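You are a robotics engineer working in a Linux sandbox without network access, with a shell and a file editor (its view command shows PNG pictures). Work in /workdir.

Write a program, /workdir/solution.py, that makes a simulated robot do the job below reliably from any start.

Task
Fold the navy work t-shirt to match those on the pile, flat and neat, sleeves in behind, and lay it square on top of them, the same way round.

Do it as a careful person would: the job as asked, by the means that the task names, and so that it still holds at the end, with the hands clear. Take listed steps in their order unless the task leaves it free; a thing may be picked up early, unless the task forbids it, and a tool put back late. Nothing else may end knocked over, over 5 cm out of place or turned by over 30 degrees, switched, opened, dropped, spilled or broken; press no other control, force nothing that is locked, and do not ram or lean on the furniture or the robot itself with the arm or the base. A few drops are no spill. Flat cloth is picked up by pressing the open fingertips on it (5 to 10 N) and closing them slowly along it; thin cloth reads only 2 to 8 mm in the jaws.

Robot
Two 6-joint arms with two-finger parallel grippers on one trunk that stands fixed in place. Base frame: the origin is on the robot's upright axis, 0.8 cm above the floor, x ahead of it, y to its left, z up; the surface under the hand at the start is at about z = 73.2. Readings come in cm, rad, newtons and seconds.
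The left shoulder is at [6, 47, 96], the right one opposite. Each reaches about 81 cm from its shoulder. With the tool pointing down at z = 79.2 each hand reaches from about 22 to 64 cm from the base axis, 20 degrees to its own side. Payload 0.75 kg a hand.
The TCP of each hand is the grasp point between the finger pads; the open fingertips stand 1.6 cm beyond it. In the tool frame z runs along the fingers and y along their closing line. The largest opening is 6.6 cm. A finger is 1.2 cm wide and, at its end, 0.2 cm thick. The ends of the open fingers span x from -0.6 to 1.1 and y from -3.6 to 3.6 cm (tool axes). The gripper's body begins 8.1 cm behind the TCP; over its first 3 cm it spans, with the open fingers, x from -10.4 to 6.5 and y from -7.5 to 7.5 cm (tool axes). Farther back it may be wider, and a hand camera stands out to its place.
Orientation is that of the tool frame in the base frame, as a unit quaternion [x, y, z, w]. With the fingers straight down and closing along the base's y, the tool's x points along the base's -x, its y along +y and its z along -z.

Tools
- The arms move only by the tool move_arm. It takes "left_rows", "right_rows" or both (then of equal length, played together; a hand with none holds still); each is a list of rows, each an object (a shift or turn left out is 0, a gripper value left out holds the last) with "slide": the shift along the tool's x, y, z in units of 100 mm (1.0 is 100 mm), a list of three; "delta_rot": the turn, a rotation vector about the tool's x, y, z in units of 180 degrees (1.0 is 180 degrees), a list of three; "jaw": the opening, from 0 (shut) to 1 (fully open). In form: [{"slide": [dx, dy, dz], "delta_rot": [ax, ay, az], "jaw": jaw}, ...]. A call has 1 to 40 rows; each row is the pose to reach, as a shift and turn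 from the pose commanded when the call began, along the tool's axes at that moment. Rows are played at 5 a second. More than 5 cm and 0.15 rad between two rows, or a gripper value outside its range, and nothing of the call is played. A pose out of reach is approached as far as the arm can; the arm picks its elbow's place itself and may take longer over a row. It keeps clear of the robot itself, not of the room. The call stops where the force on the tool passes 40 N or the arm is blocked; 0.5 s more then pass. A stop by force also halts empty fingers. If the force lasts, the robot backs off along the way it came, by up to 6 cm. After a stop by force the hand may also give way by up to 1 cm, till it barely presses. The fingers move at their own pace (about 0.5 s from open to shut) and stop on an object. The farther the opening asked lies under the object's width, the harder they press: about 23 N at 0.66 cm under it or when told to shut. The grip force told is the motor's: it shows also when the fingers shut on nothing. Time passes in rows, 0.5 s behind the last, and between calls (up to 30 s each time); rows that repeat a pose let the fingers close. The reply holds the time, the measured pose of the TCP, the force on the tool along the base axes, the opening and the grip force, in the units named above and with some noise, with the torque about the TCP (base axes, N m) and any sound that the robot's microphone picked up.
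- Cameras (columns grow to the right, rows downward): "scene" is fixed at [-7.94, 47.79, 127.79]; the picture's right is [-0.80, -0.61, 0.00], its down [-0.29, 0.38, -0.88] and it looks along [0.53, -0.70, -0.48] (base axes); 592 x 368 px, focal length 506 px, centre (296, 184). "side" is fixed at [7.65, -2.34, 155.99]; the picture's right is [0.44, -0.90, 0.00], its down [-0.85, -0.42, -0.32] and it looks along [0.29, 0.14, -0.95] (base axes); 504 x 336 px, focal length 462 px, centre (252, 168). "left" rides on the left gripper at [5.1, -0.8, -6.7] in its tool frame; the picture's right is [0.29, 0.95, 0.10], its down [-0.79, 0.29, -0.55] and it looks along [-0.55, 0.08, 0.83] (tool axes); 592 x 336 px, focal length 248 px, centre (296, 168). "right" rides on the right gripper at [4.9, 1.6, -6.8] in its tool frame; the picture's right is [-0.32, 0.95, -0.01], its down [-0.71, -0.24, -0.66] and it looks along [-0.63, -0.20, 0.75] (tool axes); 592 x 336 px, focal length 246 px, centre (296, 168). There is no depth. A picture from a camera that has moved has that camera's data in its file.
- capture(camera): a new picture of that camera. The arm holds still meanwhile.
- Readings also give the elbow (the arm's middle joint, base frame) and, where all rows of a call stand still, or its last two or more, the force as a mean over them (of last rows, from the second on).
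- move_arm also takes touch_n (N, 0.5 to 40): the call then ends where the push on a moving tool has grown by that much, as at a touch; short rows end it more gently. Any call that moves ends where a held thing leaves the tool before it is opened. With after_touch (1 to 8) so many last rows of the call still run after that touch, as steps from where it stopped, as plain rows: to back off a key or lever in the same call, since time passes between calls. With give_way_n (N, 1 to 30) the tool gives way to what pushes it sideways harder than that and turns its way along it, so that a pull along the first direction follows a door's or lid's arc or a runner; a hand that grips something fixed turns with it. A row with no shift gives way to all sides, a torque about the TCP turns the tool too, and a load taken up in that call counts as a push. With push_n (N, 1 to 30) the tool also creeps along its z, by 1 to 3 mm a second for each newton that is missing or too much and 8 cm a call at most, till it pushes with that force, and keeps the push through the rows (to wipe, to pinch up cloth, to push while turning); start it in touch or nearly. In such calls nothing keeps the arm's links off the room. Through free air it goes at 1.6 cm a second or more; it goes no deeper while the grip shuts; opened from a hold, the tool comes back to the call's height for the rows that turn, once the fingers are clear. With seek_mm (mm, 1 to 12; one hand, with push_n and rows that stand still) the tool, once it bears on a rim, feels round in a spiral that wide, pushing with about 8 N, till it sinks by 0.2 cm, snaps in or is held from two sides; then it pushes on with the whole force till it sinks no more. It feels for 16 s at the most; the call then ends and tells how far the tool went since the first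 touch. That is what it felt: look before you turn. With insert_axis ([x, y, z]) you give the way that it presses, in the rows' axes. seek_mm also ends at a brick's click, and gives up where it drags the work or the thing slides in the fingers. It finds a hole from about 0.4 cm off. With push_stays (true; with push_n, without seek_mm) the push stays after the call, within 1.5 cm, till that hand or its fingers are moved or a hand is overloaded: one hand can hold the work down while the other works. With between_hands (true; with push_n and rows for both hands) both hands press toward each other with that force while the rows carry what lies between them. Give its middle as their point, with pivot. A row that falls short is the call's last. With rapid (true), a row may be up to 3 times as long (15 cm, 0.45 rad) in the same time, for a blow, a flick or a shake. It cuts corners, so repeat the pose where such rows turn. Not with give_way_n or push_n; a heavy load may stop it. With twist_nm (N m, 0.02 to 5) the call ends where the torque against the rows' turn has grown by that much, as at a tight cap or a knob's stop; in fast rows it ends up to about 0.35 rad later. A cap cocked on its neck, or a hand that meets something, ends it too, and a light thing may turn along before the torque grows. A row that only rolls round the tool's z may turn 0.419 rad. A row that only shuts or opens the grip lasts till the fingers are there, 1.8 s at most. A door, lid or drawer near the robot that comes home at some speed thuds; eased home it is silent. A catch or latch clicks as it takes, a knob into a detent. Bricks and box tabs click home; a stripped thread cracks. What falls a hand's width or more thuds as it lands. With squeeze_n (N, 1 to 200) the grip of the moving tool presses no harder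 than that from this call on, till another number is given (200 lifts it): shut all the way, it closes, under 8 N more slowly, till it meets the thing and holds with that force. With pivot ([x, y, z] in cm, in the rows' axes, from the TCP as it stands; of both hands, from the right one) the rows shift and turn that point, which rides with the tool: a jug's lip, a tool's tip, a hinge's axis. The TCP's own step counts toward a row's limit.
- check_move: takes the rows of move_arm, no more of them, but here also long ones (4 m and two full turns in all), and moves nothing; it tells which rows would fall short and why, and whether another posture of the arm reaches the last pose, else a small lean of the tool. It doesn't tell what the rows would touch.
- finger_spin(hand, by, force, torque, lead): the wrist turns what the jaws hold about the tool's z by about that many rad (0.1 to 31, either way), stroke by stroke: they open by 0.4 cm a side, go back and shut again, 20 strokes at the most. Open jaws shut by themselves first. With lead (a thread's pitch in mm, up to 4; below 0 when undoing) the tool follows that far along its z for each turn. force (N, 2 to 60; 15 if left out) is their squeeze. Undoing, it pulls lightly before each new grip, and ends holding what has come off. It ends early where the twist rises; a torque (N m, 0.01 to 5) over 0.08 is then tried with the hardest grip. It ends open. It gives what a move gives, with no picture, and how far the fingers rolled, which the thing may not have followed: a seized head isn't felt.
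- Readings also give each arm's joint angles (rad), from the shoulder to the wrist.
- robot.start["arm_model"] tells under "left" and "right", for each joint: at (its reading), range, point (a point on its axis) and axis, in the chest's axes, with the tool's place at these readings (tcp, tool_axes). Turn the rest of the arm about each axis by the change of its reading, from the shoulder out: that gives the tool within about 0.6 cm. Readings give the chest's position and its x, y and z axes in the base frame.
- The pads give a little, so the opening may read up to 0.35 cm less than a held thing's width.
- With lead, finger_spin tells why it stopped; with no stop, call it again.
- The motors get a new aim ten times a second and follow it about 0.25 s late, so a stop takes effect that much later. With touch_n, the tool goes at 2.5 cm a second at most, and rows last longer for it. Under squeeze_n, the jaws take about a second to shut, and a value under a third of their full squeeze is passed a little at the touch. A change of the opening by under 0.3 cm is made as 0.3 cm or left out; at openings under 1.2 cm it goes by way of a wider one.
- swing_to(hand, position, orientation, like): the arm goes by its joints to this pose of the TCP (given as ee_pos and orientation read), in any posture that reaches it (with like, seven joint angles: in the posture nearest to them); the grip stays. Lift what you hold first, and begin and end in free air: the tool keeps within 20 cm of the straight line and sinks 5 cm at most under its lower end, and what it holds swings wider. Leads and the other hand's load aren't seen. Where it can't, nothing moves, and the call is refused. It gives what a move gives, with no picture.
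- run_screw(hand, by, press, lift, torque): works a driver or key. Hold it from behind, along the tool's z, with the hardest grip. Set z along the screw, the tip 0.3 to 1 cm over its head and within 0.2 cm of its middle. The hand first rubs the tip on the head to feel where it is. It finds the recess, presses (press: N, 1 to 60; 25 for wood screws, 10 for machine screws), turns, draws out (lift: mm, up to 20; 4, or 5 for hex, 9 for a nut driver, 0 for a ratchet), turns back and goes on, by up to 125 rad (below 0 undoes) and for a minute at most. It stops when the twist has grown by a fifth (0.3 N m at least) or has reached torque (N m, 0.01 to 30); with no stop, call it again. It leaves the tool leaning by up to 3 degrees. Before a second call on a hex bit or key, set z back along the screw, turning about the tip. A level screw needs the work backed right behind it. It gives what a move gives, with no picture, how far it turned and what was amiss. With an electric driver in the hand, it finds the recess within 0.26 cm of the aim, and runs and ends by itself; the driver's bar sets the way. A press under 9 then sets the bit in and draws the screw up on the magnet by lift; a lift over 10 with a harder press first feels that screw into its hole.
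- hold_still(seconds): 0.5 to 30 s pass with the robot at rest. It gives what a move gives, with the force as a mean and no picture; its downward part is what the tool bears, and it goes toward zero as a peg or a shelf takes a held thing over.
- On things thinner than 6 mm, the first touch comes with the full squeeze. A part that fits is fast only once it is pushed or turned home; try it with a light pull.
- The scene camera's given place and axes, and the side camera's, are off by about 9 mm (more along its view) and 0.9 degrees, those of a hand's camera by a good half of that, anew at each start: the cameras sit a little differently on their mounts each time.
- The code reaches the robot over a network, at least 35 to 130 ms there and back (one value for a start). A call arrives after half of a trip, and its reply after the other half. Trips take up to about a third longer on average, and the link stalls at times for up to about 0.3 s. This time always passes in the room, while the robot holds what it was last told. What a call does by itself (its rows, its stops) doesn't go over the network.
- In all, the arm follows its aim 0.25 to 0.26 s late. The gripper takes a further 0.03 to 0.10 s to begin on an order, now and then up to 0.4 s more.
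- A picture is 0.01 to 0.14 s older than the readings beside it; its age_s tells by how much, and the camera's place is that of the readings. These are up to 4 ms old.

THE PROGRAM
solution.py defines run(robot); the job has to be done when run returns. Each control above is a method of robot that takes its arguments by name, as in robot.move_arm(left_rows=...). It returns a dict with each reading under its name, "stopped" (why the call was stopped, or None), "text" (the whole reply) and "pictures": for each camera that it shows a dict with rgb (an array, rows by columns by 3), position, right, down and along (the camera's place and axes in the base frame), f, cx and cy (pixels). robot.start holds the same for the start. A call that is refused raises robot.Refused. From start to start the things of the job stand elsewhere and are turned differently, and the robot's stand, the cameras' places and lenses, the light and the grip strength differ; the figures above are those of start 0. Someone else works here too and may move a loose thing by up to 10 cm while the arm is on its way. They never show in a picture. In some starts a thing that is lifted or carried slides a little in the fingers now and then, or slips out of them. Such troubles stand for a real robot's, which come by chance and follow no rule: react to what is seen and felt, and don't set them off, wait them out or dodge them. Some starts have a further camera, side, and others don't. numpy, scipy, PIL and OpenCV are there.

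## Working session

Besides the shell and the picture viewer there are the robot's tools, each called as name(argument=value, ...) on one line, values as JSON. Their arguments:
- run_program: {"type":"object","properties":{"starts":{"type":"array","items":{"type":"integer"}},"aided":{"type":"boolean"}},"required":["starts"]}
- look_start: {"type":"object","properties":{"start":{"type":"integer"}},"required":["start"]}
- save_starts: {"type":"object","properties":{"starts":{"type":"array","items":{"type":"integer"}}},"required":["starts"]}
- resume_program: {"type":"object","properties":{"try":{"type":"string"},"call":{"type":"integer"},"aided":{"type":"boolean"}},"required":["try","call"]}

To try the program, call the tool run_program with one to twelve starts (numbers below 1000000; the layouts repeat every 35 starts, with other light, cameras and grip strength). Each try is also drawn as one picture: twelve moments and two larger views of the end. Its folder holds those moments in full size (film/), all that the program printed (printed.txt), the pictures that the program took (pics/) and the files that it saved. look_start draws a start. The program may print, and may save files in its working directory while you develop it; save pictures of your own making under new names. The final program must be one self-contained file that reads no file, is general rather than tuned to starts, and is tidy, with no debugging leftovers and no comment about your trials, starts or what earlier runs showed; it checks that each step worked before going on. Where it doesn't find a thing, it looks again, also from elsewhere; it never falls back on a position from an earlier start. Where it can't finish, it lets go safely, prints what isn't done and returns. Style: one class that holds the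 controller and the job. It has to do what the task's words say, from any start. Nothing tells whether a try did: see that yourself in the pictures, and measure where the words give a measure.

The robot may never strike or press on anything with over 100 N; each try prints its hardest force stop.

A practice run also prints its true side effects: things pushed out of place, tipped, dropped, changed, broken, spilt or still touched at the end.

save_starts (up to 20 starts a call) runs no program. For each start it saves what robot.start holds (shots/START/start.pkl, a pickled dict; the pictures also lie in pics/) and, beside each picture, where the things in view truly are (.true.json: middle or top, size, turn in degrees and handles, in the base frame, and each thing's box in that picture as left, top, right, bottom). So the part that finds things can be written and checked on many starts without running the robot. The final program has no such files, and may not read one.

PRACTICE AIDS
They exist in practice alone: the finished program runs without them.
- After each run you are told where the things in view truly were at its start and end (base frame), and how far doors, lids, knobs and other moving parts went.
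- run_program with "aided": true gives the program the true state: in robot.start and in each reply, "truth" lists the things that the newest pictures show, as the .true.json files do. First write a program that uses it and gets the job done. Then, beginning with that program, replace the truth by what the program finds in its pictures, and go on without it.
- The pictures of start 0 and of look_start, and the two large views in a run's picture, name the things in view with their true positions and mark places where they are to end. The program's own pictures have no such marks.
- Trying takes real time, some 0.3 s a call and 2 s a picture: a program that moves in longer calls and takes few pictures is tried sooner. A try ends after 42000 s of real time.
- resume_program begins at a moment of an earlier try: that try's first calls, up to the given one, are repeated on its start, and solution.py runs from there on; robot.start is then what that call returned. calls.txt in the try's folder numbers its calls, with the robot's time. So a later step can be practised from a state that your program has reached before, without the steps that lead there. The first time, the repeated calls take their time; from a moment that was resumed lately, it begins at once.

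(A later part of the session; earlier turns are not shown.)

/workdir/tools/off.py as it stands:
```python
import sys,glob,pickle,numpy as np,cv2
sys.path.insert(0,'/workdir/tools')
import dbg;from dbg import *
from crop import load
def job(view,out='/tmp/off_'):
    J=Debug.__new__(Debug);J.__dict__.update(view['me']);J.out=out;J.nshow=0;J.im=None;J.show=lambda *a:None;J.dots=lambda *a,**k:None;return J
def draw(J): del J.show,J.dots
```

```bash
cd /workdir && cat src/4_find.py
```

```text
    # ---------------------------------------------------------------- finding

    def find_edge(self, views):
        """The table's near edge, as x over y."""
        cloth, bare, _ = self.chart(views, 0)
        top = cv2.morphologyEx(np.uint8(cloth | bare), cv2.MORPH_CLOSE, disk(1))
        line = self.outline(cv2.morphologyEx(top, cv2.MORPH_OPEN, disk(3)))
        ys = [y for y in range(-40, 41, 2) if np.any(abs(line[:, 1] - y) < 0.5)]
        near = np.float32([(line[abs(line[:, 1] - y) < 0.5, 0].min(), y) for y in ys])
        dx, dy, x, y = cv2.fitLine(near, cv2.DIST_L1, 0, 0.01, 0.01).ravel()
        return np.poly1d([dx / dy, x - y * dx / dy])

    @staticmethod
    def badge(marks):
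        """The middle of the largest solid patch of print, if there is one."""
        labels, count = ndimage.label(cv2.morphologyEx(np.uint8(marks), cv2.MORPH_OPEN, disk(1.6)))
        return places(max((labels == k + 1 for k in range(count)), key=np.sum)).mean(0) if count else None

    def measure_pile(self, views):
        """Finds the pile, the printed patch that is all but a rectangle, and takes its measures."""
        cloth, _, marks = self.chart(views, 2.5)
        for patch in self.patches(cloth):
            points, badge = places(patch), self.badge(marks & patch)
            middle, size, angle = cv2.minAreaRect(np.float32(points))
            if badge is None or len(points) * CELL ** 2 < 0.82 * np.prod(size) or not 1.1 < max(size) / min(size) < 1.6:
                continue
            angle += 90 * (size[0] < size[1])
            angle += 180 * ((places(marks & patch).mean(0) - badge) @ heading(angle) > 0)
            band = abs((points - middle) @ heading(angle)) < 10
            self.size = np.array([max(size), band.sum() * CELL ** 2 / 20])
            self.pile = np.array(middle), wrap(angle)
            self.print = local(places(marks & patch)[::12], *self.pile)
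            log('pile', self.pile, self.size, local(badge, *self.pile), len(self.print))  #D
            return True
        return False

    @staticmethod
    def match(terms, middle, angle, spin=2.):
        """The pose, near the given one, at which sets of points cover most of their charts, and that sum of shares."""
        terms = [(cv2.GaussianBlur(np.float32(chart), (0, 0), 2), points) for chart, points in terms]
        for step, count in ((0.8, 18), (0.15, 8)):
            grid = middle + step * np.array(list(itertools.product(range(-count, count + 1), repeat=2)))
            fits = []
            for a in angle + spin * step * np.arange(-count, count + 1):
                turn = np.array([heading(a), heading(a + 90)])
                score = sum(sample(chart, grid[:, None] + points @ turn).mean(1) for chart, points in terms)
                fits.append((score.max(), a, grid[score.argmax()]))
            fit, angle, middle = max(fits, key=lambda f: f[0])
        return middle, angle, fit

    def match_pile(self, views, middle, angle, height=2.5):
        """The pose, near the given one, at which the pile's rim and print fit the pictures best, and how well."""
        cloth, bare, marks = self.chart(views, height)
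        t = np.linspace(-0.85, 0.85, 12)
        rim = np.concatenate([np.c_[t, 0 * t + s][:, ::d] for s in (-1, 1) for d in (1, -1)])
        outward = np.trunc(rim)
        rim = rim * self.size / 2
        collar = outward[:, 0] > 0
        inner = np.r_[rim - outward * np.where(collar, 4.5, 0.6)[:, None], rim * 0.5]
        middle, angle, fit = self.match([(bare, rim + outward * 0.6), (cloth - 2. * bare - 1, inner), (marks, self.print)], middle, angle)
        self.dots([offset(middle, angle, *(self.size / 2 * s)) for s in ((1, 1), (1, -1), (-1, -1), (-1, 1))], closed=True)  #D
        return middle, angle, fit

    def beside_pile(self, cloth, margin=2.):
        """A chart of cloth without the pile."""
        corners = [offset(*self.pile, *((self.size / 2 + margin) * s)) for s in ((1, 1), (1, -1), (-1, -1), (-1, 1))]
        labels, _ = ndimage.label(cv2.fillConvexPoly(np.uint8(cloth), np.int32((corners - ORIGIN) / CELL), 0))
        return labels == 1 + np.bincount(labels.ravel(), minlength=2)[1:].argmax()

    def hem_corners(self, views):
        """The two corners of the heap that lie toward the robot, far apart: for each hand its own."""
        cloth, bare, _ = self.chart(views)
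        line = self.outline(self.beside_pile(cloth))
        corners = line[self.corners(line, bare, 42)]
        self.dots(corners, (0, 255, 255))  #D
        pairs = [(a, b) for a, b in itertools.permutations(corners, 2)
                 if HEM / 2 < np.linalg.norm(a - b) < HEM + 2 and abs(bearing(a - b) - 90) < 70
                 and max((line - a) @ heading(bearing(a - b) + 90)) < 6]
        if not pairs:
            raise Setback('the corners of the hem are not in sight')
        return dict(zip(HANDS, min(pairs, key=lambda pair: sum(p[0] - self.edge(p[1]) for p in pair)
                                   - 0.7 * np.linalg.norm(pair[0] - pair[1]))))

    def waist(self, views, corners):
        """On the shirt laid with its hem flat: where the fold across meets each side. corners are guesses."""
        cloth, bare, _ = self.chart(views)
        shirt = self.beside_pile(cloth, 0.5)
        rim = np.array([(0, y) for y in np.arange(-0.9, 1, 0.1)] + [(-x, y) for x in np.arange(0.05, 1, 0.1) for y in (-1, 1)])
        outer, inner = (rim * (HEM_TO_FOLD, HEM / 2 + gap) + (gap, 0) for gap in (1.5, -2))
        middle, _, fit = self.match([(bare, outer), (shirt, inner)], (corners['left'] + corners['right']) / 2,
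                                    axis := bearing(corners['left'] - corners['right']) - 90, 0.7)
        log('waist fit %.2f' % fit, middle - (corners['left'] + corners['right']) / 2)  #D
        line, ends = self.outline(shirt), {}
        for h in HANDS:
            ahead, out = (local(line, middle, axis) * (1, SIDE[h]) - (0, HEM / 2)).T
            hem = ahead[(abs(ahead) < 6) & (abs(out + 5.5) < 3)]
            side = out[(abs(ahead + HEM_TO_FOLD - 5) < 5) & (abs(out) < 7)]
            if fit < 1.4 or min(len(hem), len(side)) < 15:
                raise Setback('the lower half of the shirt does not lie flat')
            ends[h] = offset(middle, axis, np.median(hem) - HEM_TO_FOLD, (HEM / 2 + np.median(side) - 2.2) * SIDE[h])
        self.dots(ends.values())  #D
        return ends

    def shoulder(self, views, neck, axis):
        """On the shirt folded in half: where the left fold starts, near the shoulder. neck and axis are guesses."""
        cloth, bare, marks = self.chart(views)
        shirt = self.beside_pile(cloth, 0.5)
        middle, angle, fit = self.match([(marks & shirt, self.print)], offset(neck, axis, 18), axis + 180, 0.7)
        if fit < 0.3:
            raise Setback('the print is not in sight')
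        line = self.outline(shirt)
        tip = offset(middle, angle, self.size[0] / 2 + 0.5, -COLLAR / 2)
        tips = [p for p in line[self.corners(line, bare, 30)] if np.linalg.norm(p - tip) < 4]
        log('shoulder: print', middle, 'axis %.1f fit %.2f' % (angle - 180, fit), 'tips', [local(p, middle, angle) for p in tips])  #D
        tip = min(tips, key=lambda p: np.linalg.norm(p - tip), default=tip)
        axis = bearing(middle - tip) + np.degrees(np.arctan(COLLAR / (self.size[0] + 1)))
        spot = offset(tip, axis, 8, (self.size[1] - COLLAR) / 2 + 0.8)
        self.dots([middle, tip, spot]); log('shoulder: tip', tip, 'axis %.1f' % axis, spot)  #D
        return spot

    def fold_end(self, views, corner):
        """On the shirt folded in half: where the left fold ends, near the far edge. corner is a guess."""
        cloth, bare, _ = self.chart(views)
        line = self.outline(cloth)
        ends = [k for k in self.corners(line, bare, 30) if np.linalg.norm(line[k] - corner) < 12]
        if not ends:
            raise Setback('the corner of the fold is not in sight')
        end = max(ends, key=lambda k: line[k] @ heading(55))
        fold = line.take(range(end, end - int(20 / CELL), -1), 0, mode='wrap')
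        k = np.argmax(np.linalg.norm(fold - line[end], axis=1) > (HEM - self.size[1]) / 2 + 0.3)
        spot = offset(fold[k], bearing(fold[k + 25] - fold[k - 25]) + 90, -2.5)
        self.dots([line[end], spot]); log('fold end', line[end], spot)  #D
        return spot
```

```bash
cd /workdir && cat src/5_job.py
```

```text
    # ---------------------------------------------------------------- the job

    def survey(self):
        """Looks over the table from many sides, calibrates on that, and measures table and pile."""
        self.mark('survey')  #D
        views = []
        for hand in HANDS:
            self.swing(hand, (30, 45 * SIDE[hand], 113.4), attitude(0.), 0.)
            views.append(self.shoot(hand))
        fixed = [self.shoot(camera) for camera in ('scene', 'side') if camera in self.robot.start['pictures']]
        for hand in HANDS:
            for x, y, z, yaw, lean in ((35, 35, 116.4, -45., 0.), (42, 30, 114.4, -90., 0.), (42, 20, 104.4, -90., 15.),
                                       (34, 12, 104.4, 0., 15.), (39.5, 8, 93.5, 0., 20.), (41.5, 40, 108.4, 0., 15.)):
                yaw *= SIDE[hand]
                self.swing(hand, (x, y * SIDE[hand], z), attitude(yaw, lean, yaw + 180), yaw)
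                views.append(self.shoot(hand))
        if not self.calibrate(views + fixed):
            raise Setback('the pictures do not fit together')
        self.edge = self.find_edge(views)
        if not self.measure_pile(views[1:2] + views[-6:]):
            raise Setback('the pile is not in sight')
        cloth, bare, _ = self.chart(views)
        self.home, self.heap = self.pile, places(self.beside_pile(cloth)).mean(0)
        free = places(cv2.erode(np.uint8(bare), disk(3.5)))
        spot = free[np.linalg.norm(free - (36, -22), axis=1).argmin()]
        top = self.feel(offset(self.pile[0], self.pile[1], -8), 4)
        self.table = self.feel(spot, 0)
        self.height = top - self.table
        log('table', self.table, 'height', self.height, 'edge', self.edge.c, 'heap', self.heap); self.truth()  #D
        return views

    def find_pile(self, middle, angle, height=2.5):
        """Looks where the pile is, starting from where it should be."""
        views = []
        for ahead, left, enough in ((-7, -2, 0.8), (3, -2, 0.6), (-2, -14, 0.35)):
            views += self.look({'right': offset(middle, angle, ahead, left)}, 44)
            *pose, fit = self.match_pile(views, middle, angle, height)
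            log('pile', pose[0], '%.1f fit %.2f' % (pose[1], fit)); self.truth(0)  #D
            if fit > enough:
                self.pile = tuple(pose)
                return
        raise Setback('the pile is not in sight')

    def stroke(self, start, end):
        """The way (x, y, yaw) of finger tips that push the pile along an arc between two poses, and its cost."""
        shift, turn = end[0] - start[0], end[1] - start[1]
        way = wrap(bearing(shift) - start[1] - turn / 2 - 45) + 45
        lever = FRICTION_RADIUS ** 2 * np.radians(turn) * np.sinc(turn / 360) / (np.linalg.norm(shift) + 0.01)
        face = 90 * round(way / 90)
        back, half = self.size[::-1 if face % 180 else 1] / 2 + (2 * (face == 180), 0)
        ahead, left = heading(way - face)
        aside = -(lever + back * left) / ahead
        grip = offset((0, 0), face, -back, np.clip(aside, 4.5 - half, half - 4.5))
        poses = [arc(start, end, t) for t in np.linspace(0, 1, 7)]
        path = np.array([(*offset(*pose, *grip), pose[1] + face) for pose in poses])
        out = path[:, :2] - SHOULDER['right'][:2]
        faults = [abs(aside) - half + 3.5, (abs(way - face) - 28) / 3, np.linalg.norm(out, axis=1).max() - 60,
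                  27 - path[:, 0].min(), path[:, 1].max() + 7, (abs(bearing(out.T) - path[:, 2]).max() - 160) / 3]
        length = np.linalg.norm(np.diff(path[:, :2], axis=0), axis=1).sum()
        return path, 10 + length + length ** 2 / 30 + abs(way - face) / 5 + 30 * np.maximum(faults, 0).sum()

    def next_stroke(self, goal, slack):
        """Of the cheapest one or two strokes that push the pile near a pose: the first one's end and way, and their cost."""
        shift, turn = goal[0] - self.pile[0], goal[1] - self.pile[1]
        plans = []
        for miss in slack * np.array(list(itertools.product(np.linspace(-1, 1, 5), repeat=3))):
            end = goal[0] + miss[:2], goal[1] + 3 * miss[2]
            path, cost = self.stroke(self.pile, end)
            plans.append((end, path, cost + 12 * np.sum((miss / slack) ** 2)))
        for *aside, share in itertools.product(range(-12, 13, 2), range(-12, 13, 2), (0.2, 0.35, 0.5, 0.65, 0.8)):
            via = goal[0] - shift / 2 + aside, goal[1] - share * turn
            if abs(aside[1]) < abs(shift[1]) / 2 + 3 and via[0][0] > self.edge(via[0][1]) + 17:
                path, cost = self.stroke(self.pile, via)
                plans.append((via, path, cost + self.stroke(via, goal)[1]))
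        return min(plans, key=lambda plan: plan[2])

    def push_pile(self, end, path, height):
        """Pushes the pile by its side with the open fingers, and looks where it has got to."""
        log('stroke', self.pile, end, path[[0, -1]].ravel())  #D
        first, last = (offset(p, p[2], -2.5 - height / 2) for p in path[[0, -1]])
        self.go({'right': [(*first, 18, path[0, 2]), (*first, var('pz', 1.7))]}, jaw=1)
        self.go({'right': [(*offset(p, p[2], 0.5), var('pz', 1.7), p[2]) for p in path]}, step=2.5)
        self.go({'right': [(*last, 3), (*last, 18)]})
        self.find_pile(*end, height)

    def draw_pile(self, place):
        """Draws the pile straight to a place, with the finger tips on its top, and looks where it has got to."""
        log('draw', self.pile, place)  #D
        lead = unit(place - self.pile[0])
        self.press({'right': (self.pile[0] + 9 * lead, 0.)}, self.height, jaw=0.6, level=False)
        self.go({'right': [(*place + 10 * lead, self.aim['right'][0][2] - self.table)]}, step=2.5)
        self.go({'right': [(*place + 10 * lead, 14)]})
        self.find_pile(place, self.pile[1])

    def make_room(self):
        """Draws the pile aside if it stands where the shirt is to be laid out, or too far off to be pushed from there."""
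        self.mark('room')  #D
        (x, y), angle = self.pile
        leftmost = y + abs(heading(angle))[::-1] @ self.size / 2
        if x > 53 or leftmost > -23.5:
            self.draw_pile(np.array([max(min(x, 47), self.edge(y) + 18), y - max(leftmost + 27, 0)]))

    def docked(self):
        """Whether the pile stands where both hands reach it."""
        shift = offset(*self.pile, -self.size[0] / 2) - offset(*DOCK, -self.size[0] / 2)
        return np.hypot(np.linalg.norm(shift) / 4.5, (self.pile[1] - DOCK[1]) / 17) < 1

    def fetch_pile(self, pin):
        """Slides the pile to where both hands reach it, while the left hand keeps the shirt in its place."""
        self.mark('fetch')  #D
        untouched = self.pile is self.home
        self.find_pile(*self.pile)
        if untouched and not self.at_home():
            self.home = self.pile
        if self.docked():
            return
        self.press({'left': (pin, 20.)}, level=False)
        for _ in range(8):
            end, path, cost = self.next_stroke((DOCK[0] - (1.5, 0), DOCK[1] - 3), 2.5)
            log('cost %.0f' % cost)  #D
            if cost < 60 + 2.5 * np.linalg.norm(DOCK[0] - self.pile[0]):
                self.push_pile(end, path, 2.5)
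            else:
                self.draw_pile(DOCK[0] - (3, (self.pile[1] - DOCK[1]) / 3.5))
            if self.docked():
                self.go({'left': [(*pin, 12)]})
                return
        raise Setback('the pile does not slide to where both hands reach it')

    def at_home(self):
        return np.linalg.norm(self.home[0] - self.pile[0]) < 2.5 and abs(self.home[1] - self.pile[1]) < 10

    def return_pile(self):
        """Pushes the pile back to where it stood."""
        self.mark('return')  #D
        for _ in range(8):
            if self.home is None or self.at_home():
                return
            self.push_pile(*self.next_stroke(self.home, 1.2)[:2], 5)
        raise Setback('it does not slide there')

    def over(self, place, height):
        """The point at that height over a place, or higher where the pile is in the way."""
        gap = max(abs(local(place, *self.pile)) - self.size / 2)
        return *place, max(height, (self.height + 2.5) * (gap < 5))

    def spread(self, views):
        """Lifts the shirt by the corners of its hem, and lays its lower half flat and face up, the hem farthest."""
        self.mark('spread')  #D
        close = self.look({h: self.heap + (-8, 14 * SIDE[h]) for h in HANDS})
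        try:
            corners = self.hem_corners(close)
        except Setback:
            corners = self.hem_corners(views + close)
        log('corners', corners); self.truth()  #D
        yaw = bearing(corners['left'] - corners['right']) - 90
        for h in HANDS:
            if corners[h][0] < 19.4:
                spot = offset(corners[h], yaw, 21 - corners[h][0], -1.5 * SIDE[h])
                self.press({h: (spot, yaw)})
                self.go({h: [(*spot + (5, 0), self.aim[h][0][2] - self.table), (*spot + (5, 0), 10)]}, step=2)
                raise Moved('the hem lies too near the robot')
        self.pinch({h: (offset(corners[h], yaw, max(0.6, 20.3 - corners[h][0]), -0.4 * SIDE[h]), yaw) for h in HANDS},
                   close, 0.6)
        drop, axis = np.array([max(25., self.edge(8) + 2), 8.]), -5.
        length = min(var('len', 47), 73.5 - drop[0])

        def both(points, twist):
            return {h: [(*self.over(offset(drop, axis, ahead, (HEM / 2 - 1) * SIDE[h]), z),
                         axis + twist * SIDE[h] * np.clip((70 - z) / 25, 0, 1)) for ahead, z in points] for h in HANDS}

        self.carry(both([(9, 35), (2, 70), (0, 72)], 0), hold=2)
        self.carry(both([(0, 59), (0, 43), (length - 4, 4), (length, 2)], 80), step=3.5)
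        self.let_go({h: np.array([0.5, 0.5 * SIDE[h]]) for h in HANDS})
        return {h: offset(drop, axis, length, HEM / 2 * SIDE[h]) for h in HANDS}

    def fold_in_half(self, corners):
        """Lifts the shirt at the middle of each side, and lays it down with its lower half beneath."""
        self.mark('half')  #D
        views = [view for back, inward in ((14, 2), (36, 6))
                 for view in self.look({h: corners[h] - (back, inward * SIDE[h]) for h in HANDS})]
        self.spy(); self.truth()  #D
        ends = self.waist(views, corners)
        self.pinch({h: (ends[h], -90. * SIDE[h]) for h in HANDS}, views, 0.7, 0.2)
        half, taut = np.linalg.norm(ends['left'] - ends['right']) / 2, 1.6
        neck, axis = np.array([32., -5.]), 14.

        def both(points):
            return {h: [(*self.over(offset(neck, axis, ahead, (half + more) * SIDE[h]), z), axis - 90 * SIDE[h])
                        for ahead, more, z in points] for h in HANDS}

        self.carry(both([(6, 0, 18), (-3, taut, 40), (-5, taut, 42)]), hold=2)
        self.spy('scene')  #D
        self.carry(both([(-4.5, taut, 36.5), (4.5, taut, 28), (29, taut, 3.2), (33, taut, 2), (35, 0.4, 1.7)]), step=3.5)
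        self.let_go({h: np.array([0.5, 0.5 * SIDE[h]]) for h in HANDS})
        return neck, axis

    def fold_sides(self, pose):
        """Hangs the shirt from one fold line, and lays it on the pile, out and back, so that both sides end up beneath."""
        self.mark('sides')  #D
        neck, axis = pose
        corner = offset(neck, axis, 35.5, HEM / 2)
        sights = {'left': corner - (8, 6), 'right': offset(neck, axis, 14, 1)}
        views = self.look(sights)
        self.spy(); self.truth()  #D
        shoulder, waist = self.shoulder(views, neck, axis), self.fold_end(views, corner)
        length = np.linalg.norm(waist - shoulder)
        chest = shoulder + max(0, length - var('span', 24)) * unit(waist - shoulder)
        self.fetch_pile(shoulder + (1.5, -2))
        self.mark('sides')  #D
        views = self.look(sights)
        waist = self.fold_end(views, corner)
        self.spy(); self.truth()  #D
        axis = bearing(waist - shoulder)
        log('span', length, np.linalg.norm(waist - shoulder), 'axis', axis)  #D
        self.go({'left': [(*waist - (4, 0), 16, axis - 180)]})
        chest = self.pinch({'left': (waist, self.easy_yaw('left', waist, axis - 180)),
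                            'right': (chest, self.easy_yaw('right', chest, axis))},
                           views, enough=var('enough', 0.45), inward={'right': 1.5 * heading(axis)})['right']
        spare = np.linalg.norm(chest - shoulder)
        span = length - spare + var('taut2', 1.4)
        start, end = (chest + waist) / 2, offset(*self.pile, -1.5 - spare / 2, 1.7 - self.size[1] / 2)
        out = self.pile[1] + 90
        stages = [(start + t * (end - start), axis + k * (out + 90 - axis), z)
                  for t, k, z in ((0.1, 0.15, 20), (0.3, 0.4, 54 + self.height), (1, 1, 55 + self.height))]

        def aside(hand, z):
            return SIDE[hand] * (span + z / 32) / 2

        self.carry({h: [(*offset(middle, angle, aside(h, z)), z, angle - 180 * (h == 'left'))
                        for middle, angle, z in stages] for h in HANDS}, hold=3)
        self.spy('side', 'scene'); self.truth()  #D
        width = {'left': self.size[1] + 1.7, 'right': self.size[1] + 0.2}

        def both(points):
            return {h: [np.r_[offset(end, out, ahead + k * width[h], aside(h, z + k * width[h]) - 2 * k),
                              z + k * width[h] + self.height] for k, ahead, z in points] for h in HANDS}

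        self.carry(both([(0, 4, 52), (1, 4, -5), (1, -7, -0.5), (1, -12, -6), (0, 4, 5.5)]), step=3.2)
        self.carry({h: [way[0] + self.lag(h) * (1, 1, var('zlag', 0.6))] for h, way in both([(0, 0, 3.3)]).items()}, step=2.5)
        self.spy('side', 'scene')  #D
        self.let_go({h: offset((0, 0), out, -1.5, 0.7 * SIDE[h]) for h in HANDS})
        self.go({'left': [(30, 30, 30, 0)], 'right': [(*self.aim['right'][0][:2], 26, 30)]})

    def inspect(self):
        """Checks that the shirt lies square on the pile, print up and the same way round, with nothing sticking out."""
        self.mark('check')  #D
        views = [view for ahead in (-7, 7) for view in self.look({'right': offset(*self.pile, ahead)}, 44)]
        cloth, bare, marks = self.chart(views, self.height + 1.5)
        line = self.outline(cloth)
        line = line[sample(cv2.dilate(np.uint8(bare), disk(1)), line) > 0]
        beyond = (abs(local(line, *self.pile)) - self.size / 2).max(initial=0)
        middle, angle, fit = self.match([(marks, self.print)], *self.pile, 0.7)
        log('inspect beyond %.1f fit %.2f angle %.1f' % (beyond, fit, angle - self.pile[1]), local(middle, *self.pile)); self.spy('side', 'scene'); self.truth()  #D
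        if beyond > 3.5 or fit < 0.3 or np.linalg.norm(middle - self.pile[0]) > 4:
            raise Setback('it does not lie square on the pile')

    def stand_back(self):
        """Lays down what the hands still hold, and lifts them clear."""
        holding = [h for h in HANDS if self.holds(h)]
        self.go({h: [(*self.aim[h][0][:2], max(self.aim[h][0][2] - self.table, 0 if h in holding else 15))] for h in HANDS})
        if holding:
            self.go({h: [self.over(np.maximum(self.aim[h][0][:2], (45, -45)), 3)] for h in holding})
            self.let_go(dict.fromkeys(holding, np.zeros(2)))
        self.go({h: [(32, 30 * SIDE[h], 30, 0)] for h in HANDS}, jaw=1)

    def fold(self):
        """The steps in their order. Each hands on what it knows of the shirt, and starts anew if the shirt is moved."""
        known = self.survey()
        self.make_room()
        for step in (self.spread, self.fold_in_half, self.fold_sides):
            for last in (False, False, False, True):
                try:
                    known = step(known)
                    break
                except Moved:
                    if last:
                        raise
        self.inspect()

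    def run(self):
        for part, failure in ((self.fold, 'The shirt is not neatly folded on the pile'),
                              (self.stand_back, 'The hands are not clear'),
                              (self.return_pile, 'The pile is not back in its place'),
                              (self.stand_back, 'The hands are not clear')):
            try:
                part()
            except (Setback, self.robot.Refused) as trouble:
                print(f'{failure}: {trouble}.')
                log('TROUBLE', trouble); self.spy('side', 'left', 'right')  #D
        self.spy('side', 'scene'); self.truth()  #D


def run(robot):
    ShirtFolder(robot).run()
```

```bash
cd /workdir && cat src/9_debug.py; cat src/var.json; cat tools/build.sh; cat tools/ed.py; ls tools; ls runs | tail -30
```

```text
import os, pickle, time, traceback, json
np.set_printoptions(precision=2, suppress=True, linewidth=160)
LIVE = '/runs/' in os.getcwd() or 'mock' in os.getcwd()
LOG = open('log.txt', 'w') if LIVE else None
def log(*a): print(*a, file=LOG, flush=True)
START = int(os.getcwd().split('start')[-1].split('_')[0]) if 'start' in os.getcwd() else -1
_V = json.load(open('/workdir/src/var.json')) if os.path.exists('/workdir/src/var.json') else {}
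VAR = {**_V.get('all', {}), **_V.get(str(START), {})}
def var(name, default): return VAR.get(name, default)


class Tap:
    def __init__(s, robot): s.r = robot; s.start = robot.start; s.Refused = robot.Refused; s.n = 0; s.things = {}; s.see(robot.start)
    def see(s, r):
        for t in sorted(r.get('truth') or [], key=lambda t: t.get('centre', [0, 0, 0])[2]): s.things[t['name'][:4]] = t
        low = sorted([t for t in r.get('truth') or [] if t['name'][:4] == 'fold'], key=lambda t: t['centre'][2])
        if len(low) > 1: s.things['low'] = low[0]
    def __getattr__(s, k):
        def f(**kw):
            r = getattr(s.r, k)(**kw); s.n += 1; s.see(r); return r
        return f


class Debug(ShirtFolder):
    def __init__(s, robot):
        s.t0 = time.time(); s.views = []; s.nshow = 0; s.stage = ''; s.im = None; s.out = ''
        super().__init__(Tap(robot))
    def mark(s, name):
        s.stage = name; log(f'=== {name} t={s.state["time_s"]:.1f} real={time.time()-s.t0:.0f} #{s.robot.n}')
        if var('stop', '') == name: raise KeyboardInterrupt
    def rep(s, what, hands):
        o = f"[{time.time()-s.t0:5.0f} t={s.state['time_s']:.1f} #{s.robot.n}] {s.state['stopped'] or ''}"
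        for h in hands:
            o += f" | {h[0]} {(s.tip(h)-s.table*UP).round(1)} e={(-s.lag(h)).round(1)} ln={np.degrees(np.arccos(min(1,-s.aim[h][1][2,2]))):.0f} F={np.round(s.state[h+'_force']).astype(int)} w={s.state[h+'_gripper_width']}/{s.state[h+'_grip_force']:.0f}"
        log(' '.join(o.split()))
    def keep(s, view, cam):
        view.update(cam=cam, n=s.robot.n, stage=s.stage, things=dict(s.robot.things))
        os.makedirs('v', exist_ok=True)
        pickle.dump(dict(view={k: v for k, v in view.items() if k != 'rgb'}, me={k: v for k, v in vars(s).items() if k not in ('robot', 'state', 'views', 'im')}), open(f'v/{s.robot.n:03d}_{cam}.pkl', 'wb'))
    def spy(s, *cams):
        for c in cams or ('side',):
            if c in s.robot.start['pictures']: s.shoot(c)
    def truth(s, shirt=1):
        t = s.robot.things.get('navy', {}) if shirt else {}; p = s.robot.things.get('fold', {})
        log('truth', *[f'{k}={t[k]}'.replace(', ', ',') for k in t if k not in ('name', 'box')], 'pile', p.get('centre'), p.get('yaw', -90) + 90, 'low', *s.robot.things.get('low', {}).get('centre', ()), s.robot.things.get('low', {}).get('yaw', -90) + 90)
    def show(s, views, height, cloth, light):
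        S = W = 0
        for v in views[-4:]:
            im = s.flatten(v, np.float32(v['rgb']), height); n, l = s.colours(v, height)
            if l.sum() < 50: continue
            w = (n | l) / (1 + (((np.indices(n.shape)[::-1].transpose(1, 2, 0) * CELL + ORIGIN - v['position'][:2]) ** 2).sum(2) / 200)) ** 6 + 1e-9 * (im.sum(2) > 0)
            S = S + im / np.median(im[l][::9], 0) * w[..., None]; W = W + w
        im = np.uint8(255 * np.clip(1.5 * S / (W + 1e-20)[..., None], 0, 1))[..., ::-1].copy()
        im[cloth & ~ndimage.binary_erosion(cloth)] = (0, 200, 0)
        s.im = im; s.nshow += 1; s.dots([])
    def dots(s, pts, colour=(0, 0, 255), closed=False):
        P = [tuple(np.rint((np.asarray(p)[:2] - ORIGIN) / CELL).astype(int).tolist()) for p in pts]
        if closed: cv2.polylines(s.im, [np.array(P)], True, colour, 1)
        else:
            for p in P: cv2.circle(s.im, p, 2, colour, -1)
        cv2.imwrite(f'{s.out}c{s.nshow:02d}_{s.stage}.png', s.im.transpose(1, 0, 2)[::-1, ::-1])


def run(robot):
    job = Debug(robot); log('VAR', VAR)
    try: job.run()
    except KeyboardInterrupt: pass
    except Exception: log(traceback.format_exc()); raise
{"122": {"span": 22.5}, "162": {"span": 22.5}, "107": {"span": 22.5}, "141": {"span": 22.5}, "147": {"span": 22.5}, "125": {"span": 22.5}}#!/bin/bash
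# build.sh [final]
cd /workdir
if [ "$1" = final ]; then cat src/[1-8]_*.py | grep -v '#D$' > solution.py; else cat src/[1-9]_*.py > solution.py; fi
cat src/[1-9]_*.py > /workdir/tools/dbg.py
python3 -m py_compile solution.py
def sub(f,*pairs):
    p='/workdir/src/'+f;s=open(p).read()
    for a,b in zip(pairs[::2],pairs[1::2]):
        assert s.count(a)==1,(f,a,s.count(a));s=s.replace(a,b)
    open(p,'w').write(s)
def put(f,start,end,text):
    p='/workdir/src/'+f;s=open(p).read();a=s.index(start);b=s.index(end,a+1) if end else len(s)
    open(p,'w').write(s[:a]+text+s[b:])
ba.py
ba2.py
build.sh
cm.py
crop.py
dbg.py
drag.py
ed.py
edges.py
geo.py
last.sh
lg.sh
mk.sh
mock.py
mock_extra.py
mont.py
off.py
pk.py
raw.py
res.py
tv.py
v.py
zoom.py
027_start23
027_start26
027_start4
027_start6
027_start7
027_start8
028_start106
028_start107
028_start111
028_start112
028_start118
028_start121
028_start122
028_start127
028_start130
028_start132
028_start133
028_start138
029_start107
029_start118
029_start120
029_start122
029_start123
029_start124
029_start125
029_start134
029_start138
029_start141
029_start147
029_start162
```

```bash
cd /workdir && grep -h -A1 '^inspect' runs/029_start*/log.txt | cut -c1-420; cat tools/edges.py; python3 tools/edges.py 029
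```

```text
inspect beyond 1.5 fit 0.72 angle 1.4 [0. 0.]
truth centre=[42.5,-20.9,78.2] corners=[[64.1,-26.2,79.0],[43.4,0.3,79.2],[23.0,-16.4,80.9],[39.9,-42.9,79.9]] top_z=81.4 own_corners=[[50.8,-27.3,77.2],[45.8,-38.3,77.2],[47.6,-24.8,78.7],[43.7,-26.5,77.1]] lies_open=0.31 neck=[53.4,-35.9,77.2] pile [44.1, -22.3, 76.0] -54.0 low 43.4 -23.8 74.0 -54.0
--
inspect beyond 1.6 fit 0.76 angle -2.7 [-0.18 -0.24]
truth centre=[45.1,-23.0,80.1] corners=[[65.5,-26.9,82.0],[44.6,-2.6,80.8],[25.5,-18.0,82.0],[43.6,-44.9,79.1]] top_z=82.9 own_corners=[[56.3,-31.9,79.0],[48.7,-40.7,79.1],[49.9,-24.5,79.4],[46.9,-30.5,79.0]] lies_open=0.29 neck=[55.0,-36.7,79.3] pile [46.1, -23.2, 77.9] -54.0 low 45.3 -24.5 75.9 -53.0
--
inspect beyond 2.7 fit 0.81 angle -2.7 [-0.77 -1.24]
truth centre=[43.7,-21.3,79.5] corners=[[64.8,-26.3,80.5],[43.3,-0.9,80.7],[23.8,-15.7,80.7],[41.6,-43.0,79.1]] top_z=82.3 own_corners=[[53.8,-28.9,78.7],[47.1,-35.4,78.4],[50.2,-25.9,79.0],[48.7,-27.9,78.3]] lies_open=0.3 neck=[54.4,-35.9,78.4] pile [46.0, -22.6, 77.2] -50.0 low 45.3 -24.1 75.2 -49.0
--
inspect beyond 1.4 fit 0.70 angle -1.3 [-0.53 -0.79]
truth centre=[44.6,-22.0,79.2] corners=[[63.8,-27.1,79.7],[47.4,-2.2,81.5],[25.3,-17.1,80.2],[42.7,-45.0,78.3]] top_z=83.0 own_corners=[[53.4,-30.3,78.1],[47.9,-41.7,78.1],[51.4,-24.6,79.8],[47.0,-25.7,78.1]] lies_open=0.28 neck=[53.1,-36.4,78.5] pile [45.2, -22.8, 77.0] -54.0 low 44.6 -24.0 75.0 -53.0
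--
inspect beyond 2.8 fit 0.71 angle -6.7 [-0.33 -0.74]
truth centre=[43.0,-21.9,80.1] corners=[[64.0,-27.8,79.7],[44.4,-1.3,81.6],[23.2,-15.9,81.2],[38.5,-43.5,80.6]] top_z=83.0 own_corners=[[51.3,-29.0,78.9],[44.2,-39.7,79.1],[48.4,-25.8,79.8],[49.0,-27.8,79.0]] lies_open=0.3 neck=[52.1,-37.4,78.9] pile [44.9, -22.8, 77.8] -54.0 low 44.3 -24.2 75.7 -55.0
--
inspect beyond 3.1 fit 0.70 angle -2.8 [-0.   -1.24]
truth centre=[44.7,-21.9,79.3] corners=[[65.4,-24.6,78.9],[44.6,0.0,80.7],[24.1,-19.3,79.8],[42.7,-44.4,79.5]] top_z=82.8 own_corners=[[56.1,-27.8,78.3],[49.3,-39.0,79.2],[50.8,-27.4,78.3],[47.3,-27.4,78.2]] lies_open=0.3 neck=[55.5,-35.9,78.3] pile [46.3, -22.1, 77.1] -46.0 low 46.4 -23.2 75.1 -49.0
--
inspect beyond 2.2 fit 0.76 angle 2.9 [-0.92  0.19]
truth centre=[47.9,-22.0,79.3] corners=[[67.9,-21.3,80.2],[44.4,-1.4,80.5],[27.5,-19.4,80.4],[48.3,-43.3,80.7]] top_z=81.9 own_corners=[[59.3,-29.2,78.2],[53.8,-38.0,78.2],[54.9,-24.9,79.0],[50.8,-28.6,78.2]] lies_open=0.29 neck=[60.4,-33.8,78.2] pile [50.3, -22.7, 77.1] -46.0 low 49.1 -23.2 75.1 -48.0
--
inspect beyond 1.9 fit 0.73 angle 0.3 [ 0.26 -0.24]
truth centre=[48.3,-20.4,79.0] corners=[[69.1,-23.0,79.5],[46.1,0.7,81.2],[28.4,-19.1,81.4],[49.4,-41.9,78.3]] top_z=82.6 own_corners=[[58.9,-26.8,77.9],[53.1,-35.4,77.9],[53.5,-22.5,78.7],[53.9,-24.9,78.0]] lies_open=0.29 neck=[61.0,-32.9,77.9] pile [49.7, -20.9, 76.7] -46.0 low 48.7 -21.2 74.7 -47.0
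--
inspect beyond 2.0 fit 0.63 angle 0.6 [-0.79 -0.72]
truth centre=[45.0,-21.1,79.0] corners=[[65.7,-24.2,79.2],[45.8,0.3,81.1],[24.7,-17.4,79.7],[43.8,-42.9,78.1]] top_z=81.8 own_corners=[[56.4,-28.4,78.0],[49.8,-37.7,78.0],[49.5,-25.6,78.3],[47.4,-26.2,78.0]] lies_open=0.29 neck=[55.6,-34.4,78.2] pile [46.9, -21.9, 76.8] -54.0 low 46.6 -22.9 74.8 -53.0
--
inspect beyond 1.7 fit 0.80 angle -4.1 [ 0.45 -0.97]
truth centre=[44.7,-22.0,78.6] corners=[[65.3,-27.1,79.8],[45.0,-2.5,81.0],[24.2,-17.5,78.1],[42.3,-43.2,78.5]] top_z=82.6 own_corners=[[55.0,-29.4,77.4],[47.0,-39.0,77.4],[47.8,-25.4,79.2],[50.5,-28.3,77.3]] lies_open=0.28 neck=[55.1,-36.5,77.4] pile [46.0, -22.4, 76.2] -54.0 low 45.3 -23.8 74.2 -54.0
# edges.py RUN [stage]: packet edges in the true pile frame (box is +-18.6, +-14.3), from the hand camera
import sys,glob,re
sys.path.insert(0,'/workdir/tools')
from off import *
np.set_printoptions(precision=1,suppress=True,sign=' ',linewidth=200)
def edges(J,V,c,yaw,h):
    cloth,bare,marks=J.chart(V,h);line=J.outline(cloth);line=line[sample(cv2.dilate(np.uint8(bare),disk(1.0)),line)>0];p=local(line,c,yaw)
    def med(m,k): return np.median(p[m,k]) if m.sum()>2 else np.nan
    x,y=p.T;o=[med((abs(x-a)<3)&(y*s>8)&(y*s<20),1) for s in (1,-1) for a in (10,0,-11)]+[med((abs(y-a)<3)&(x<-10),0) for a in (9,-9)]+[x[(abs(y-a)<5)&(x<25)].max(initial=0) or np.nan for a in (7,-7)]
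    m,a,f=J.match([(marks,J.print)],c,yaw,0.7)
    return np.r_[o,local(m,c,yaw),a-yaw]
rows=[];print('      left(col mid fold)  right(col mid fold) bottom(l r) tips(l r) print x y a | believed pile - true')
for d in sorted(glob.glob(f'/workdir/runs/{sys.argv[1]}_start*'),key=lambda d:int(d.split('start')[1])):
    st=sys.argv[2] if len(sys.argv)>2 else 'check'
    V=load(d.split('/')[-1],st,['right'])[-(2 if st=='check' else 1):]
    if not V: continue
    J=job(V[0]);p=V[-1]['things']['fold'];c=np.array(p['centre'][:2]);yaw=p['yaw']+90
    e=np.r_[edges(J,V,c,yaw,p['centre'][2]+(0.3 if st=='fetch' else 2.2)-J.table),local(J.pile[0],c,yaw),J.pile[1]-yaw];rows.append(e)
    print(d.split('start')[1].rjust(4),' '.join('%5.1f'%x for x in e),re.sub(r"[{}' ]",'',open(d+'/log.txt').readline()[4:-1]))
print('mean',' '.join('%5.1f'%x for x in np.nanmedian(rows,0)));print(' std',' '.join('%5.1f'%x for x in np.nanstd(rows,0)))
      left(col mid fold)  right(col mid fold) bottom(l r) tips(l r) print x y a | believed pile - true
 118  15.0  15.1  14.7 -15.1 -15.4   nan -18.7 -17.4  17.9  18.2   0.0   0.0   0.9   0.0   0.0  -0.5 
 120  15.0  14.3  12.8 -15.1 -15.3   nan -18.2 -18.0  16.2  16.6  -1.3  -0.2  -3.0  -1.1   0.0   0.6 
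 122  12.9  13.9  13.5 -16.5 -15.9   nan -19.5 -19.9  16.7  16.0  -1.5  -1.5  -4.6  -0.7  -0.4  -2.2 span:22.5
 123  13.8  15.0  15.5 -14.6 -14.4   nan -16.7 -17.1  16.6  17.4  -0.9   0.4  -1.3  -0.2   0.8  -1.8 
 125  13.2  14.1  14.3 -16.6 -15.7 -15.3 -19.1 -18.4  18.0  17.1  -0.5  -1.2  -6.0  -0.1  -0.3  -1.4 span:22.5
 134  13.1  14.3  15.1 -17.8 -16.2 -15.0 -18.4 -18.9  17.0  16.2  -0.7  -1.7  -7.0  -0.7  -0.6  -3.8 
 138  14.9  14.4  13.7 -15.2 -15.2   nan -20.6 -18.4  15.7  16.2  -1.7  -0.2   0.7  -0.8  -0.3  -0.1 
 141  13.6  14.4  14.6 -15.7 -16.0 -15.6 -17.3 -17.4  17.7  18.4   0.4  -0.6  -0.7  -0.0  -0.5  -1.5 span:22.5
 147  14.1  14.5  14.2 -15.4 -15.5 -15.6 -18.9 -17.3  16.5  16.9  -1.0  -0.5   3.1  -0.2  -0.2   1.1 span:22.5
 162  14.2  13.9  13.4 -15.0 -15.0 -14.9 -17.1 -17.2  17.7  17.7   0.1  -1.2  -3.6  -0.3  -0.0   1.4 span:22.5
mean  13.9  14.4  14.3 -15.3 -15.4 -15.3 -18.6 -17.7  16.9  17.0  -0.8  -0.5  -2.1  -0.3  -0.2  -0.9
 std   0.8   0.4   0.8   0.9   0.5   0.3   1.1   0.9   0.7   0.8   0.7   0.7   3.1   0.4   0.4   1.5
```

```bash
cd /workdir && cat tools/pk.py tools/cm.py tools/raw.py tools/off.py tools/mk.sh; grep -h PINCH runs/029_start*/log.txt
```

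```text
# pk.py cols RUN:STAGE:CAM[:index] ... : packet seen from above in the true pile's frame, with the pile's true box
import sys,cv2,numpy as np
sys.path.insert(0,'/workdir/tools')
from crop import load,grid
from scipy.spatial.transform import Rotation
def view(v,c,yaw,z,res=7,H=25):
    me=v['me'];ch=v['levers']@me['errors'];ax=Rotation.from_rotvec(ch[:3]).apply([v['right'],v['down'],v['along']])
    K=np.array([[v['f'],0,v['cx']],[0,v['f'],v['cy']],[0,0,1]]);a=np.radians(yaw)
    u=np.array([np.cos(a),np.sin(a),0]);w=np.array([-np.sin(a),np.cos(a),0])
    P=np.c_[-w/res,-u/res,np.r_[c[:2],z]+H*(u+w)-v['position']-ch[3:]]
    im=cv2.warpPerspective(v['rgb'],K@ax@P,(2*H*res,2*H*res),flags=cv2.INTER_CUBIC|cv2.WARP_INVERSE_MAP)
    im=np.uint8(np.clip(im[...,::-1]*(330/np.percentile(v['rgb'].reshape(-1,3),90,axis=0)[::-1]),0,255)).copy()
    cv2.rectangle(im,(int((H-14.3)*res),int((H-18.6)*res)),(int((H+14.3)*res),int((H+18.6)*res)),(0,0,255),1)
    return im
if __name__=='__main__':
    ims=[]
    for s in sys.argv[2:]:
        r,st,c,*i=s.split(':');V=load(r.replace('_','_start',1),st,[c])
        if not V:continue
        v=V[int(i[0]) if i else -1];p=v['things']['fold']
        im=view(v,np.array(p['centre']),p['yaw']+90,p['centre'][2]+2.2);cv2.putText(im,r+' '+c,(2,12),0,0.45,(0,0,255),1);ims.append(im)
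    grid(ims,int(sys.argv[1]))
# cm.py out run pattern x0 x1 y0 y1 scale cols starts...  : montage of crops of the chart pictures
import sys,glob,cv2,numpy as np
sys.path.insert(0,'/workdir/tools')
from mont import mont
out,run,pat=sys.argv[1:4];x0,x1,y0,y1,sc=map(float,sys.argv[4:9]);cols=int(sys.argv[9])
ims=[];lab=[]
for s in sys.argv[10:]:
  for p in pat.split(','):
    p,_,k=p.partition(':')
    f=sorted(glob.glob(f'/workdir/runs/{run}_start{s}/c*_{p}.png'))
    if not f: continue
    im=cv2.imread(f[int(k or 0)])
    r0=int(440-(x1-6)/.2);r1=int(440-(x0-6)/.2);c0=int(750-(y1+80)/.2);c1=int(750-(y0+80)/.2)
    ims.append(im[max(r0,0):r1,max(c0,0):c1]);lab.append(s+' '+p)
cv2.imwrite(out,mont(ims,cols,sc,lab))
# raw.py cols scale RUN:STAGE:CAM[:index] ...   raw pictures -> view/a.png
import sys,cv2,numpy as np
sys.path.insert(0,'/workdir/tools')
from crop import load
from mont import mont
ims=[];lab=[]
for s in sys.argv[3:]:
    r,st,c,*i=s.split(':');V=load(r.replace('_','_start'),st,[c])
    for k in ([int(j) for j in i[0].split(',')] if i else range(len(V))):
        if k>=len(V): continue
        im=np.float32(V[k]['rgb'][...,::-1]);im=np.uint8(255*np.clip(im/np.percentile(im,97),0,1)**0.6)
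        ims.append(im);lab.append(f'{r} {st} {k}')
cv2.imwrite('/workdir/view/a.png',mont(ims,int(sys.argv[1]),float(sys.argv[2]),lab))
import sys,glob,pickle,numpy as np,cv2
sys.path.insert(0,'/workdir/tools')
import dbg;from dbg import *
from crop import load
def job(view,out='/tmp/off_'):
    J=Debug.__new__(Debug);J.__dict__.update(view['me']);J.out=out;J.nshow=0;J.im=None;J.show=lambda *a:None;J.dots=lambda *a,**k:None;return J
def draw(J): del J.show,J.dots
#!/bin/bash
cd /workdir; for s in "$@"; do echo $s; done | xargs -P2 -I{} sh -c 'python3 tools/mock.py {} > /tmp/m{}.txt 2>&1'; for s in "$@"; do echo -n "# $s "; awk '{k=$1 $2 $3; if(!(k in seen)) print; seen[k]=1}' /tmp/m$s.txt | cut -c1-${W:-330} | tail -6; done
PINCH spread 0 {'left': (0.23, 27.9), 'right': (0.14, 27.5)}
PINCH spread 0 {'left': (0.2, 21.1), 'right': (0.2, 21.3)}
PINCH half 0 {'left': (0.36, 21.3), 'right': (0.41, 20.7)}
PINCH sides 0 {'left': (0.63, 11.0), 'right': (0.65, 13.2)}
PINCH spread 0 {'left': (0.22, 33.2), 'right': (0.17, 33.1)}
PINCH half 0 {'left': (0.31, 30.6), 'right': (0.41, 3.9)}
PINCH sides 0 {'left': (0.65, 9.1), 'right': (0.58, 23.7)}
PINCH spread 0 {'left': (0.21, 24.8), 'right': (0.18, 25.4)}
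PINCH half 0 {'left': (0.32, 25.1), 'right': (0.35, 24.4)}
PINCH sides 0 {'left': (0.71, 10.3), 'right': (0.62, 14.7)}
PINCH spread 0 {'left': (0.18, 32.2), 'right': (0.16, 32.1)}
PINCH half 0 {'left': (0.56, 3.5), 'right': (0.39, 32.5)}
PINCH sides 0 {'left': (0.52, 31.6), 'right': (0.6, 19.7)}
PINCH spread 0 {'left': (0.24, 28.0), 'right': (0.24, 28.2)}
PINCH half 0 {'left': (0.37, 28.2), 'right': (0.37, 28.1)}
PINCH sides 0 {'left': (0.61, 16.6), 'right': (0.65, 20.0)}
PINCH spread 0 {'left': (0.18, 32.8), 'right': (0.23, 32.7)}
PINCH half 0 {'left': (0.48, 3.9), 'right': (0.39, 8.1)}
PINCH sides 0 {'left': (0.62, 21.3), 'right': (0.68, 21.8)}
PINCH spread 0 {'left': (0.25, 33.3), 'right': (0.2, 33.1)}
PINCH half 0 {'left': (0.45, 4.0), 'right': (0.38, 26.2)}
PINCH sides 0 {'left': (0.65, 11.7), 'right': (0.61, 24.0)}
PINCH spread 0 {'left': (0.22, 24.2), 'right': (0.19, 24.3)}
PINCH half 0 {'left': (0.41, 23.8), 'right': (0.35, 23.6)}
PINCH sides 0 {'left': (0.46, 14.8), 'right': (0.62, 16.3)}
PINCH spread 0 {'left': (0.23, 33.0), 'right': (0.18, 33.2)}
PINCH half 0 {'left': (0.41, 11.7), 'right': (0.38, 8.7)}
PINCH sides 0 {'left': (0.6, 22.4), 'right': (0.65, 26.6)}
PINCH spread 0 {'left': (0.22, 32.8), 'right': (0.16, 33.0)}
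PINCH half 0 {'left': (0.34, 33.0), 'right': (0.36, 29.4)}
PINCH sides 0 {'left': (0.62, 21.0), 'right': (0.52, 32.6)}
```

```bash
cd /workdir && python3 tools/pk.py 5 $(for s in 118 120 122 123 125 134 138 141 147 162; do echo 029_$s:check:right:0; done); grep -A14 '=== half' runs/029_start138/log.txt | cut -c1-200 | tail -9;  grep -A8 'PINCH half' runs/029_start138/log.txt | cut -c1-200; grep -B3 -A8 'PINCH sides' runs/029_start134/log.txt | cut -c1-200
```

```text
moved left 0 depth 0.6
moved right 0 depth 0.2
[ 565 t=88.8 #77] | l [43. 27.2 1.9] e=[-0.3 -0.1 -0.1] ln=0 F=[ 0 -1 1] w=4.61/0 | r [ 38.7 -14.4 1.7] e=[-0.2 -0. -0.3] ln=0 F=[0 1 2] w=4.57/0
[ 581 t=90.0 #78] | l [43. 27.3 -0.2] e=[-0.4 -0. -0.3] ln=0 F=[0 1 2] w=4.61/0 | r [ 38.8 -14.3 0.3] e=[-0.2 0. 0.1] ln=0 F=[-2 -2 11] w=4.55/0
[ 594 t=90.8 #79] | l [43.1 27.2 -0.6] e=[-0.4 -0. -0.2] ln=0 F=[-2 0 4] w=4.61/0
[ 607 t=91.5 #80] | l [43.2 27.2 -0.7] e=[-0.3 -0. 0.2] ln=0 F=[-4 2 11] w=4.61/0
[ 705 t=97.3 #81] | l [43.3 27.2 -0.7] e=[-0.2 -0.1 0.2] ln=0 F=[-4 2 12] w=0.52/5 | r [ 39.1 -14.2 0.3] e=[0.1 0.1 0.1] ln=0 F=[-1 -2 10] w=0.38/26
[ 727 t=98.6 #82] | l [42.7 27.5 0.7] e=[-0.8 0.3 -1.4] ln=0 F=[ 2 -3 -3] w=0.45/4 | r [ 38.4 -14.9 1.4] e=[-0.7 -0.5 -1.8] ln=0 F=[ 1 1 -3] w=0.38/26
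PINCH half 0 {'left': (0.45, 4.0), 'right': (0.38, 26.2)}
PINCH half 0 {'left': (0.45, 4.0), 'right': (0.38, 26.2)}
[ 782 t=102.2 #83] | l [21.6 15.5 41.2] e=[-0.1 -0.1 -0.8] ln=0 F=[ 0 2 -5] w=0.32/33 | r [ 32.7 -27.8 40.8] e=[ 0.1 0.3 -1.2] ln=0 F=[-1 1 -3] w=0.38/26
[ 866 t=106.9 #85] | l [60. 24.2 0.6] e=[-0.8 0. -1.1] ln=2 F=[-9 3 1] w=0.32/33 | r [ 70.9 -17.1 1.3] e=[-0.2 0.1 -0.4] ln=38 F=[-1 0 4] w=0.36/26
[ 905 t=109.2 #86] | l [60.4 24.8 6.8] e=[-0.9 0.2 -2.9] ln=4 F=[ 0 0 -3] w=2.93/0 | r [ 70.9 -17.7 6.6] e=[-0.7 0. -3.1] ln=38 F=[ 8 4 -2] w=2.95/0
=== sides t=109.2 real=905 #86
[ 907 t=112.0 #87] | l [44.7 25. 30.1] e=[ 0.2 0.1 -1.9] ln=5 F=[ 2 0 -1] w=6.61/0 | r [ 36. -11.9 29.9] e=[ 0.2 -0. -2.1] ln=5 F=[ 1 1 -1] w=6.55/0
truth centre=[52.1,0.4,74.9] corners=[[71.8,-18.9,76.2],[59.9,26.9,77.1],[37.6,27.0,75.5],[42.6,-26.3,75.4]] top_z=77.5 own_corners=[[42.4,-25.7,74.3],[34.3,17.8,74.3],[38.0,23.5,76.8],[53.1,-27.0,74.
shoulder: print [50.27  0.8 ] axis 15.1 fit 0.66 tips [array([17.79, -6.96])]
shoulder: tip [31.28  2.88] axis 14.6 [37.09 12.33]
[ 1347 t=149.1 #117] | l [61.1 17.8 0.3] e=[-0.5 -0.2 0. ] ln=15 F=[-7 2 9] w=6.58/0 | r [37.7 11.3 0.7] e=[-0.4 0. -0.1] ln=36 F=[-3 -6 9] w=6.59/0
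[ 1407 t=151.5 #118] | l [61.4 17.7 0.3] e=[-0.2 -0.3 0. ] ln=15 F=[ 3 -3 8] w=0.64/21 | r [38. 11.4 0.7] e=[-0.1 0.1 -0.1] ln=36 F=[1 0 5] w=0.68/22
[ 1438 t=152.6 #119] | l [60.6 18.2 0.6] e=[-1. 0.2 -2.7] ln=15 F=[-2 1 -1] w=0.62/21 | r [37.6 10.7 1. ] e=[-0.5 -0.6 -2.8] ln=36 F=[ 4 8 -3] w=0.68/22
PINCH sides 0 {'left': (0.62, 21.3), 'right': (0.68, 21.8)}
[ 1612 t=160.5 #120] | l [ 27.5 -18.1 56. ] e=[ 1.7 -0.5 -2.7] ln=90 F=[ 1 3 -5] w=0.55/33 | r [ 43. -36.8 58. ] e=[-0.3 1.6 -0.6] ln=38 F=[-6 5 -5] w=0.64/20
truth centre=[36.8,-29.4,116.1] corners=[[47.7,-45.1,114.5],[31.4,-16.2,101.2],[23.3,-24.3,126.1],[46.3,-45.4,129.9]] top_z=136.5 own_corners=[[44.5,-40.0,96.1],[45.2,-42.0,127.6],[38.9,-37.4,114.9],[
[ 1782 t=167.6 #123] | l [ 29.9 -15.1 7.8] e=[ 0.5 0.6 -1.4] ln=22 F=[-2 7 0] w=0.55/33 | r [ 45.1 -34.4 7.9] e=[-0.7 0.7 -1.2] ln=0 F=[ 2 3 -2] w=0.64/20
[ 1812 t=168.6 #124] | l [ 26.9 -18.4 6.6] e=[ 1.1 0.5 -1.2] ln=28 F=[ 4 -4 1] w=0.55/33 | r [ 42.7 -37.5 6.7] e=[-0.8 0.9 -1. ] ln=0 F=[2 6 0] w=0.64/21
[ 1856 t=170.4 #127] | l [ 24.3 -18.7 12.7] e=[ 0.1 0.5 -3.1] ln=32 F=[ 2 -10 -1] w=2.94/0 | r [ 42. -39.8 14.3] e=[-0.8 0.1 -1.4] ln=0 F=[-1 0 -2] w=2.94/0
[ 1875 t=174.6 #128] | l [30.3 29.7 29.5] e=[ 0.3 -0.3 -0.5] ln=0 F=[ 2 -2 1] w=2.94/0 | r [ 42.5 -39.9 24.5] e=[-0.4 0. -1.5] ln=0 F=[ 0 0 -3] w=2.94/0
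=== check t=174.6 real=1875 #128
[ 1876 t=176.4 #129] | r [ 35.1 -22.1 35.3] e=[ 0. -0.4 -0.7] ln=10 F=[-4 -3 -3] w=6.6/0
```

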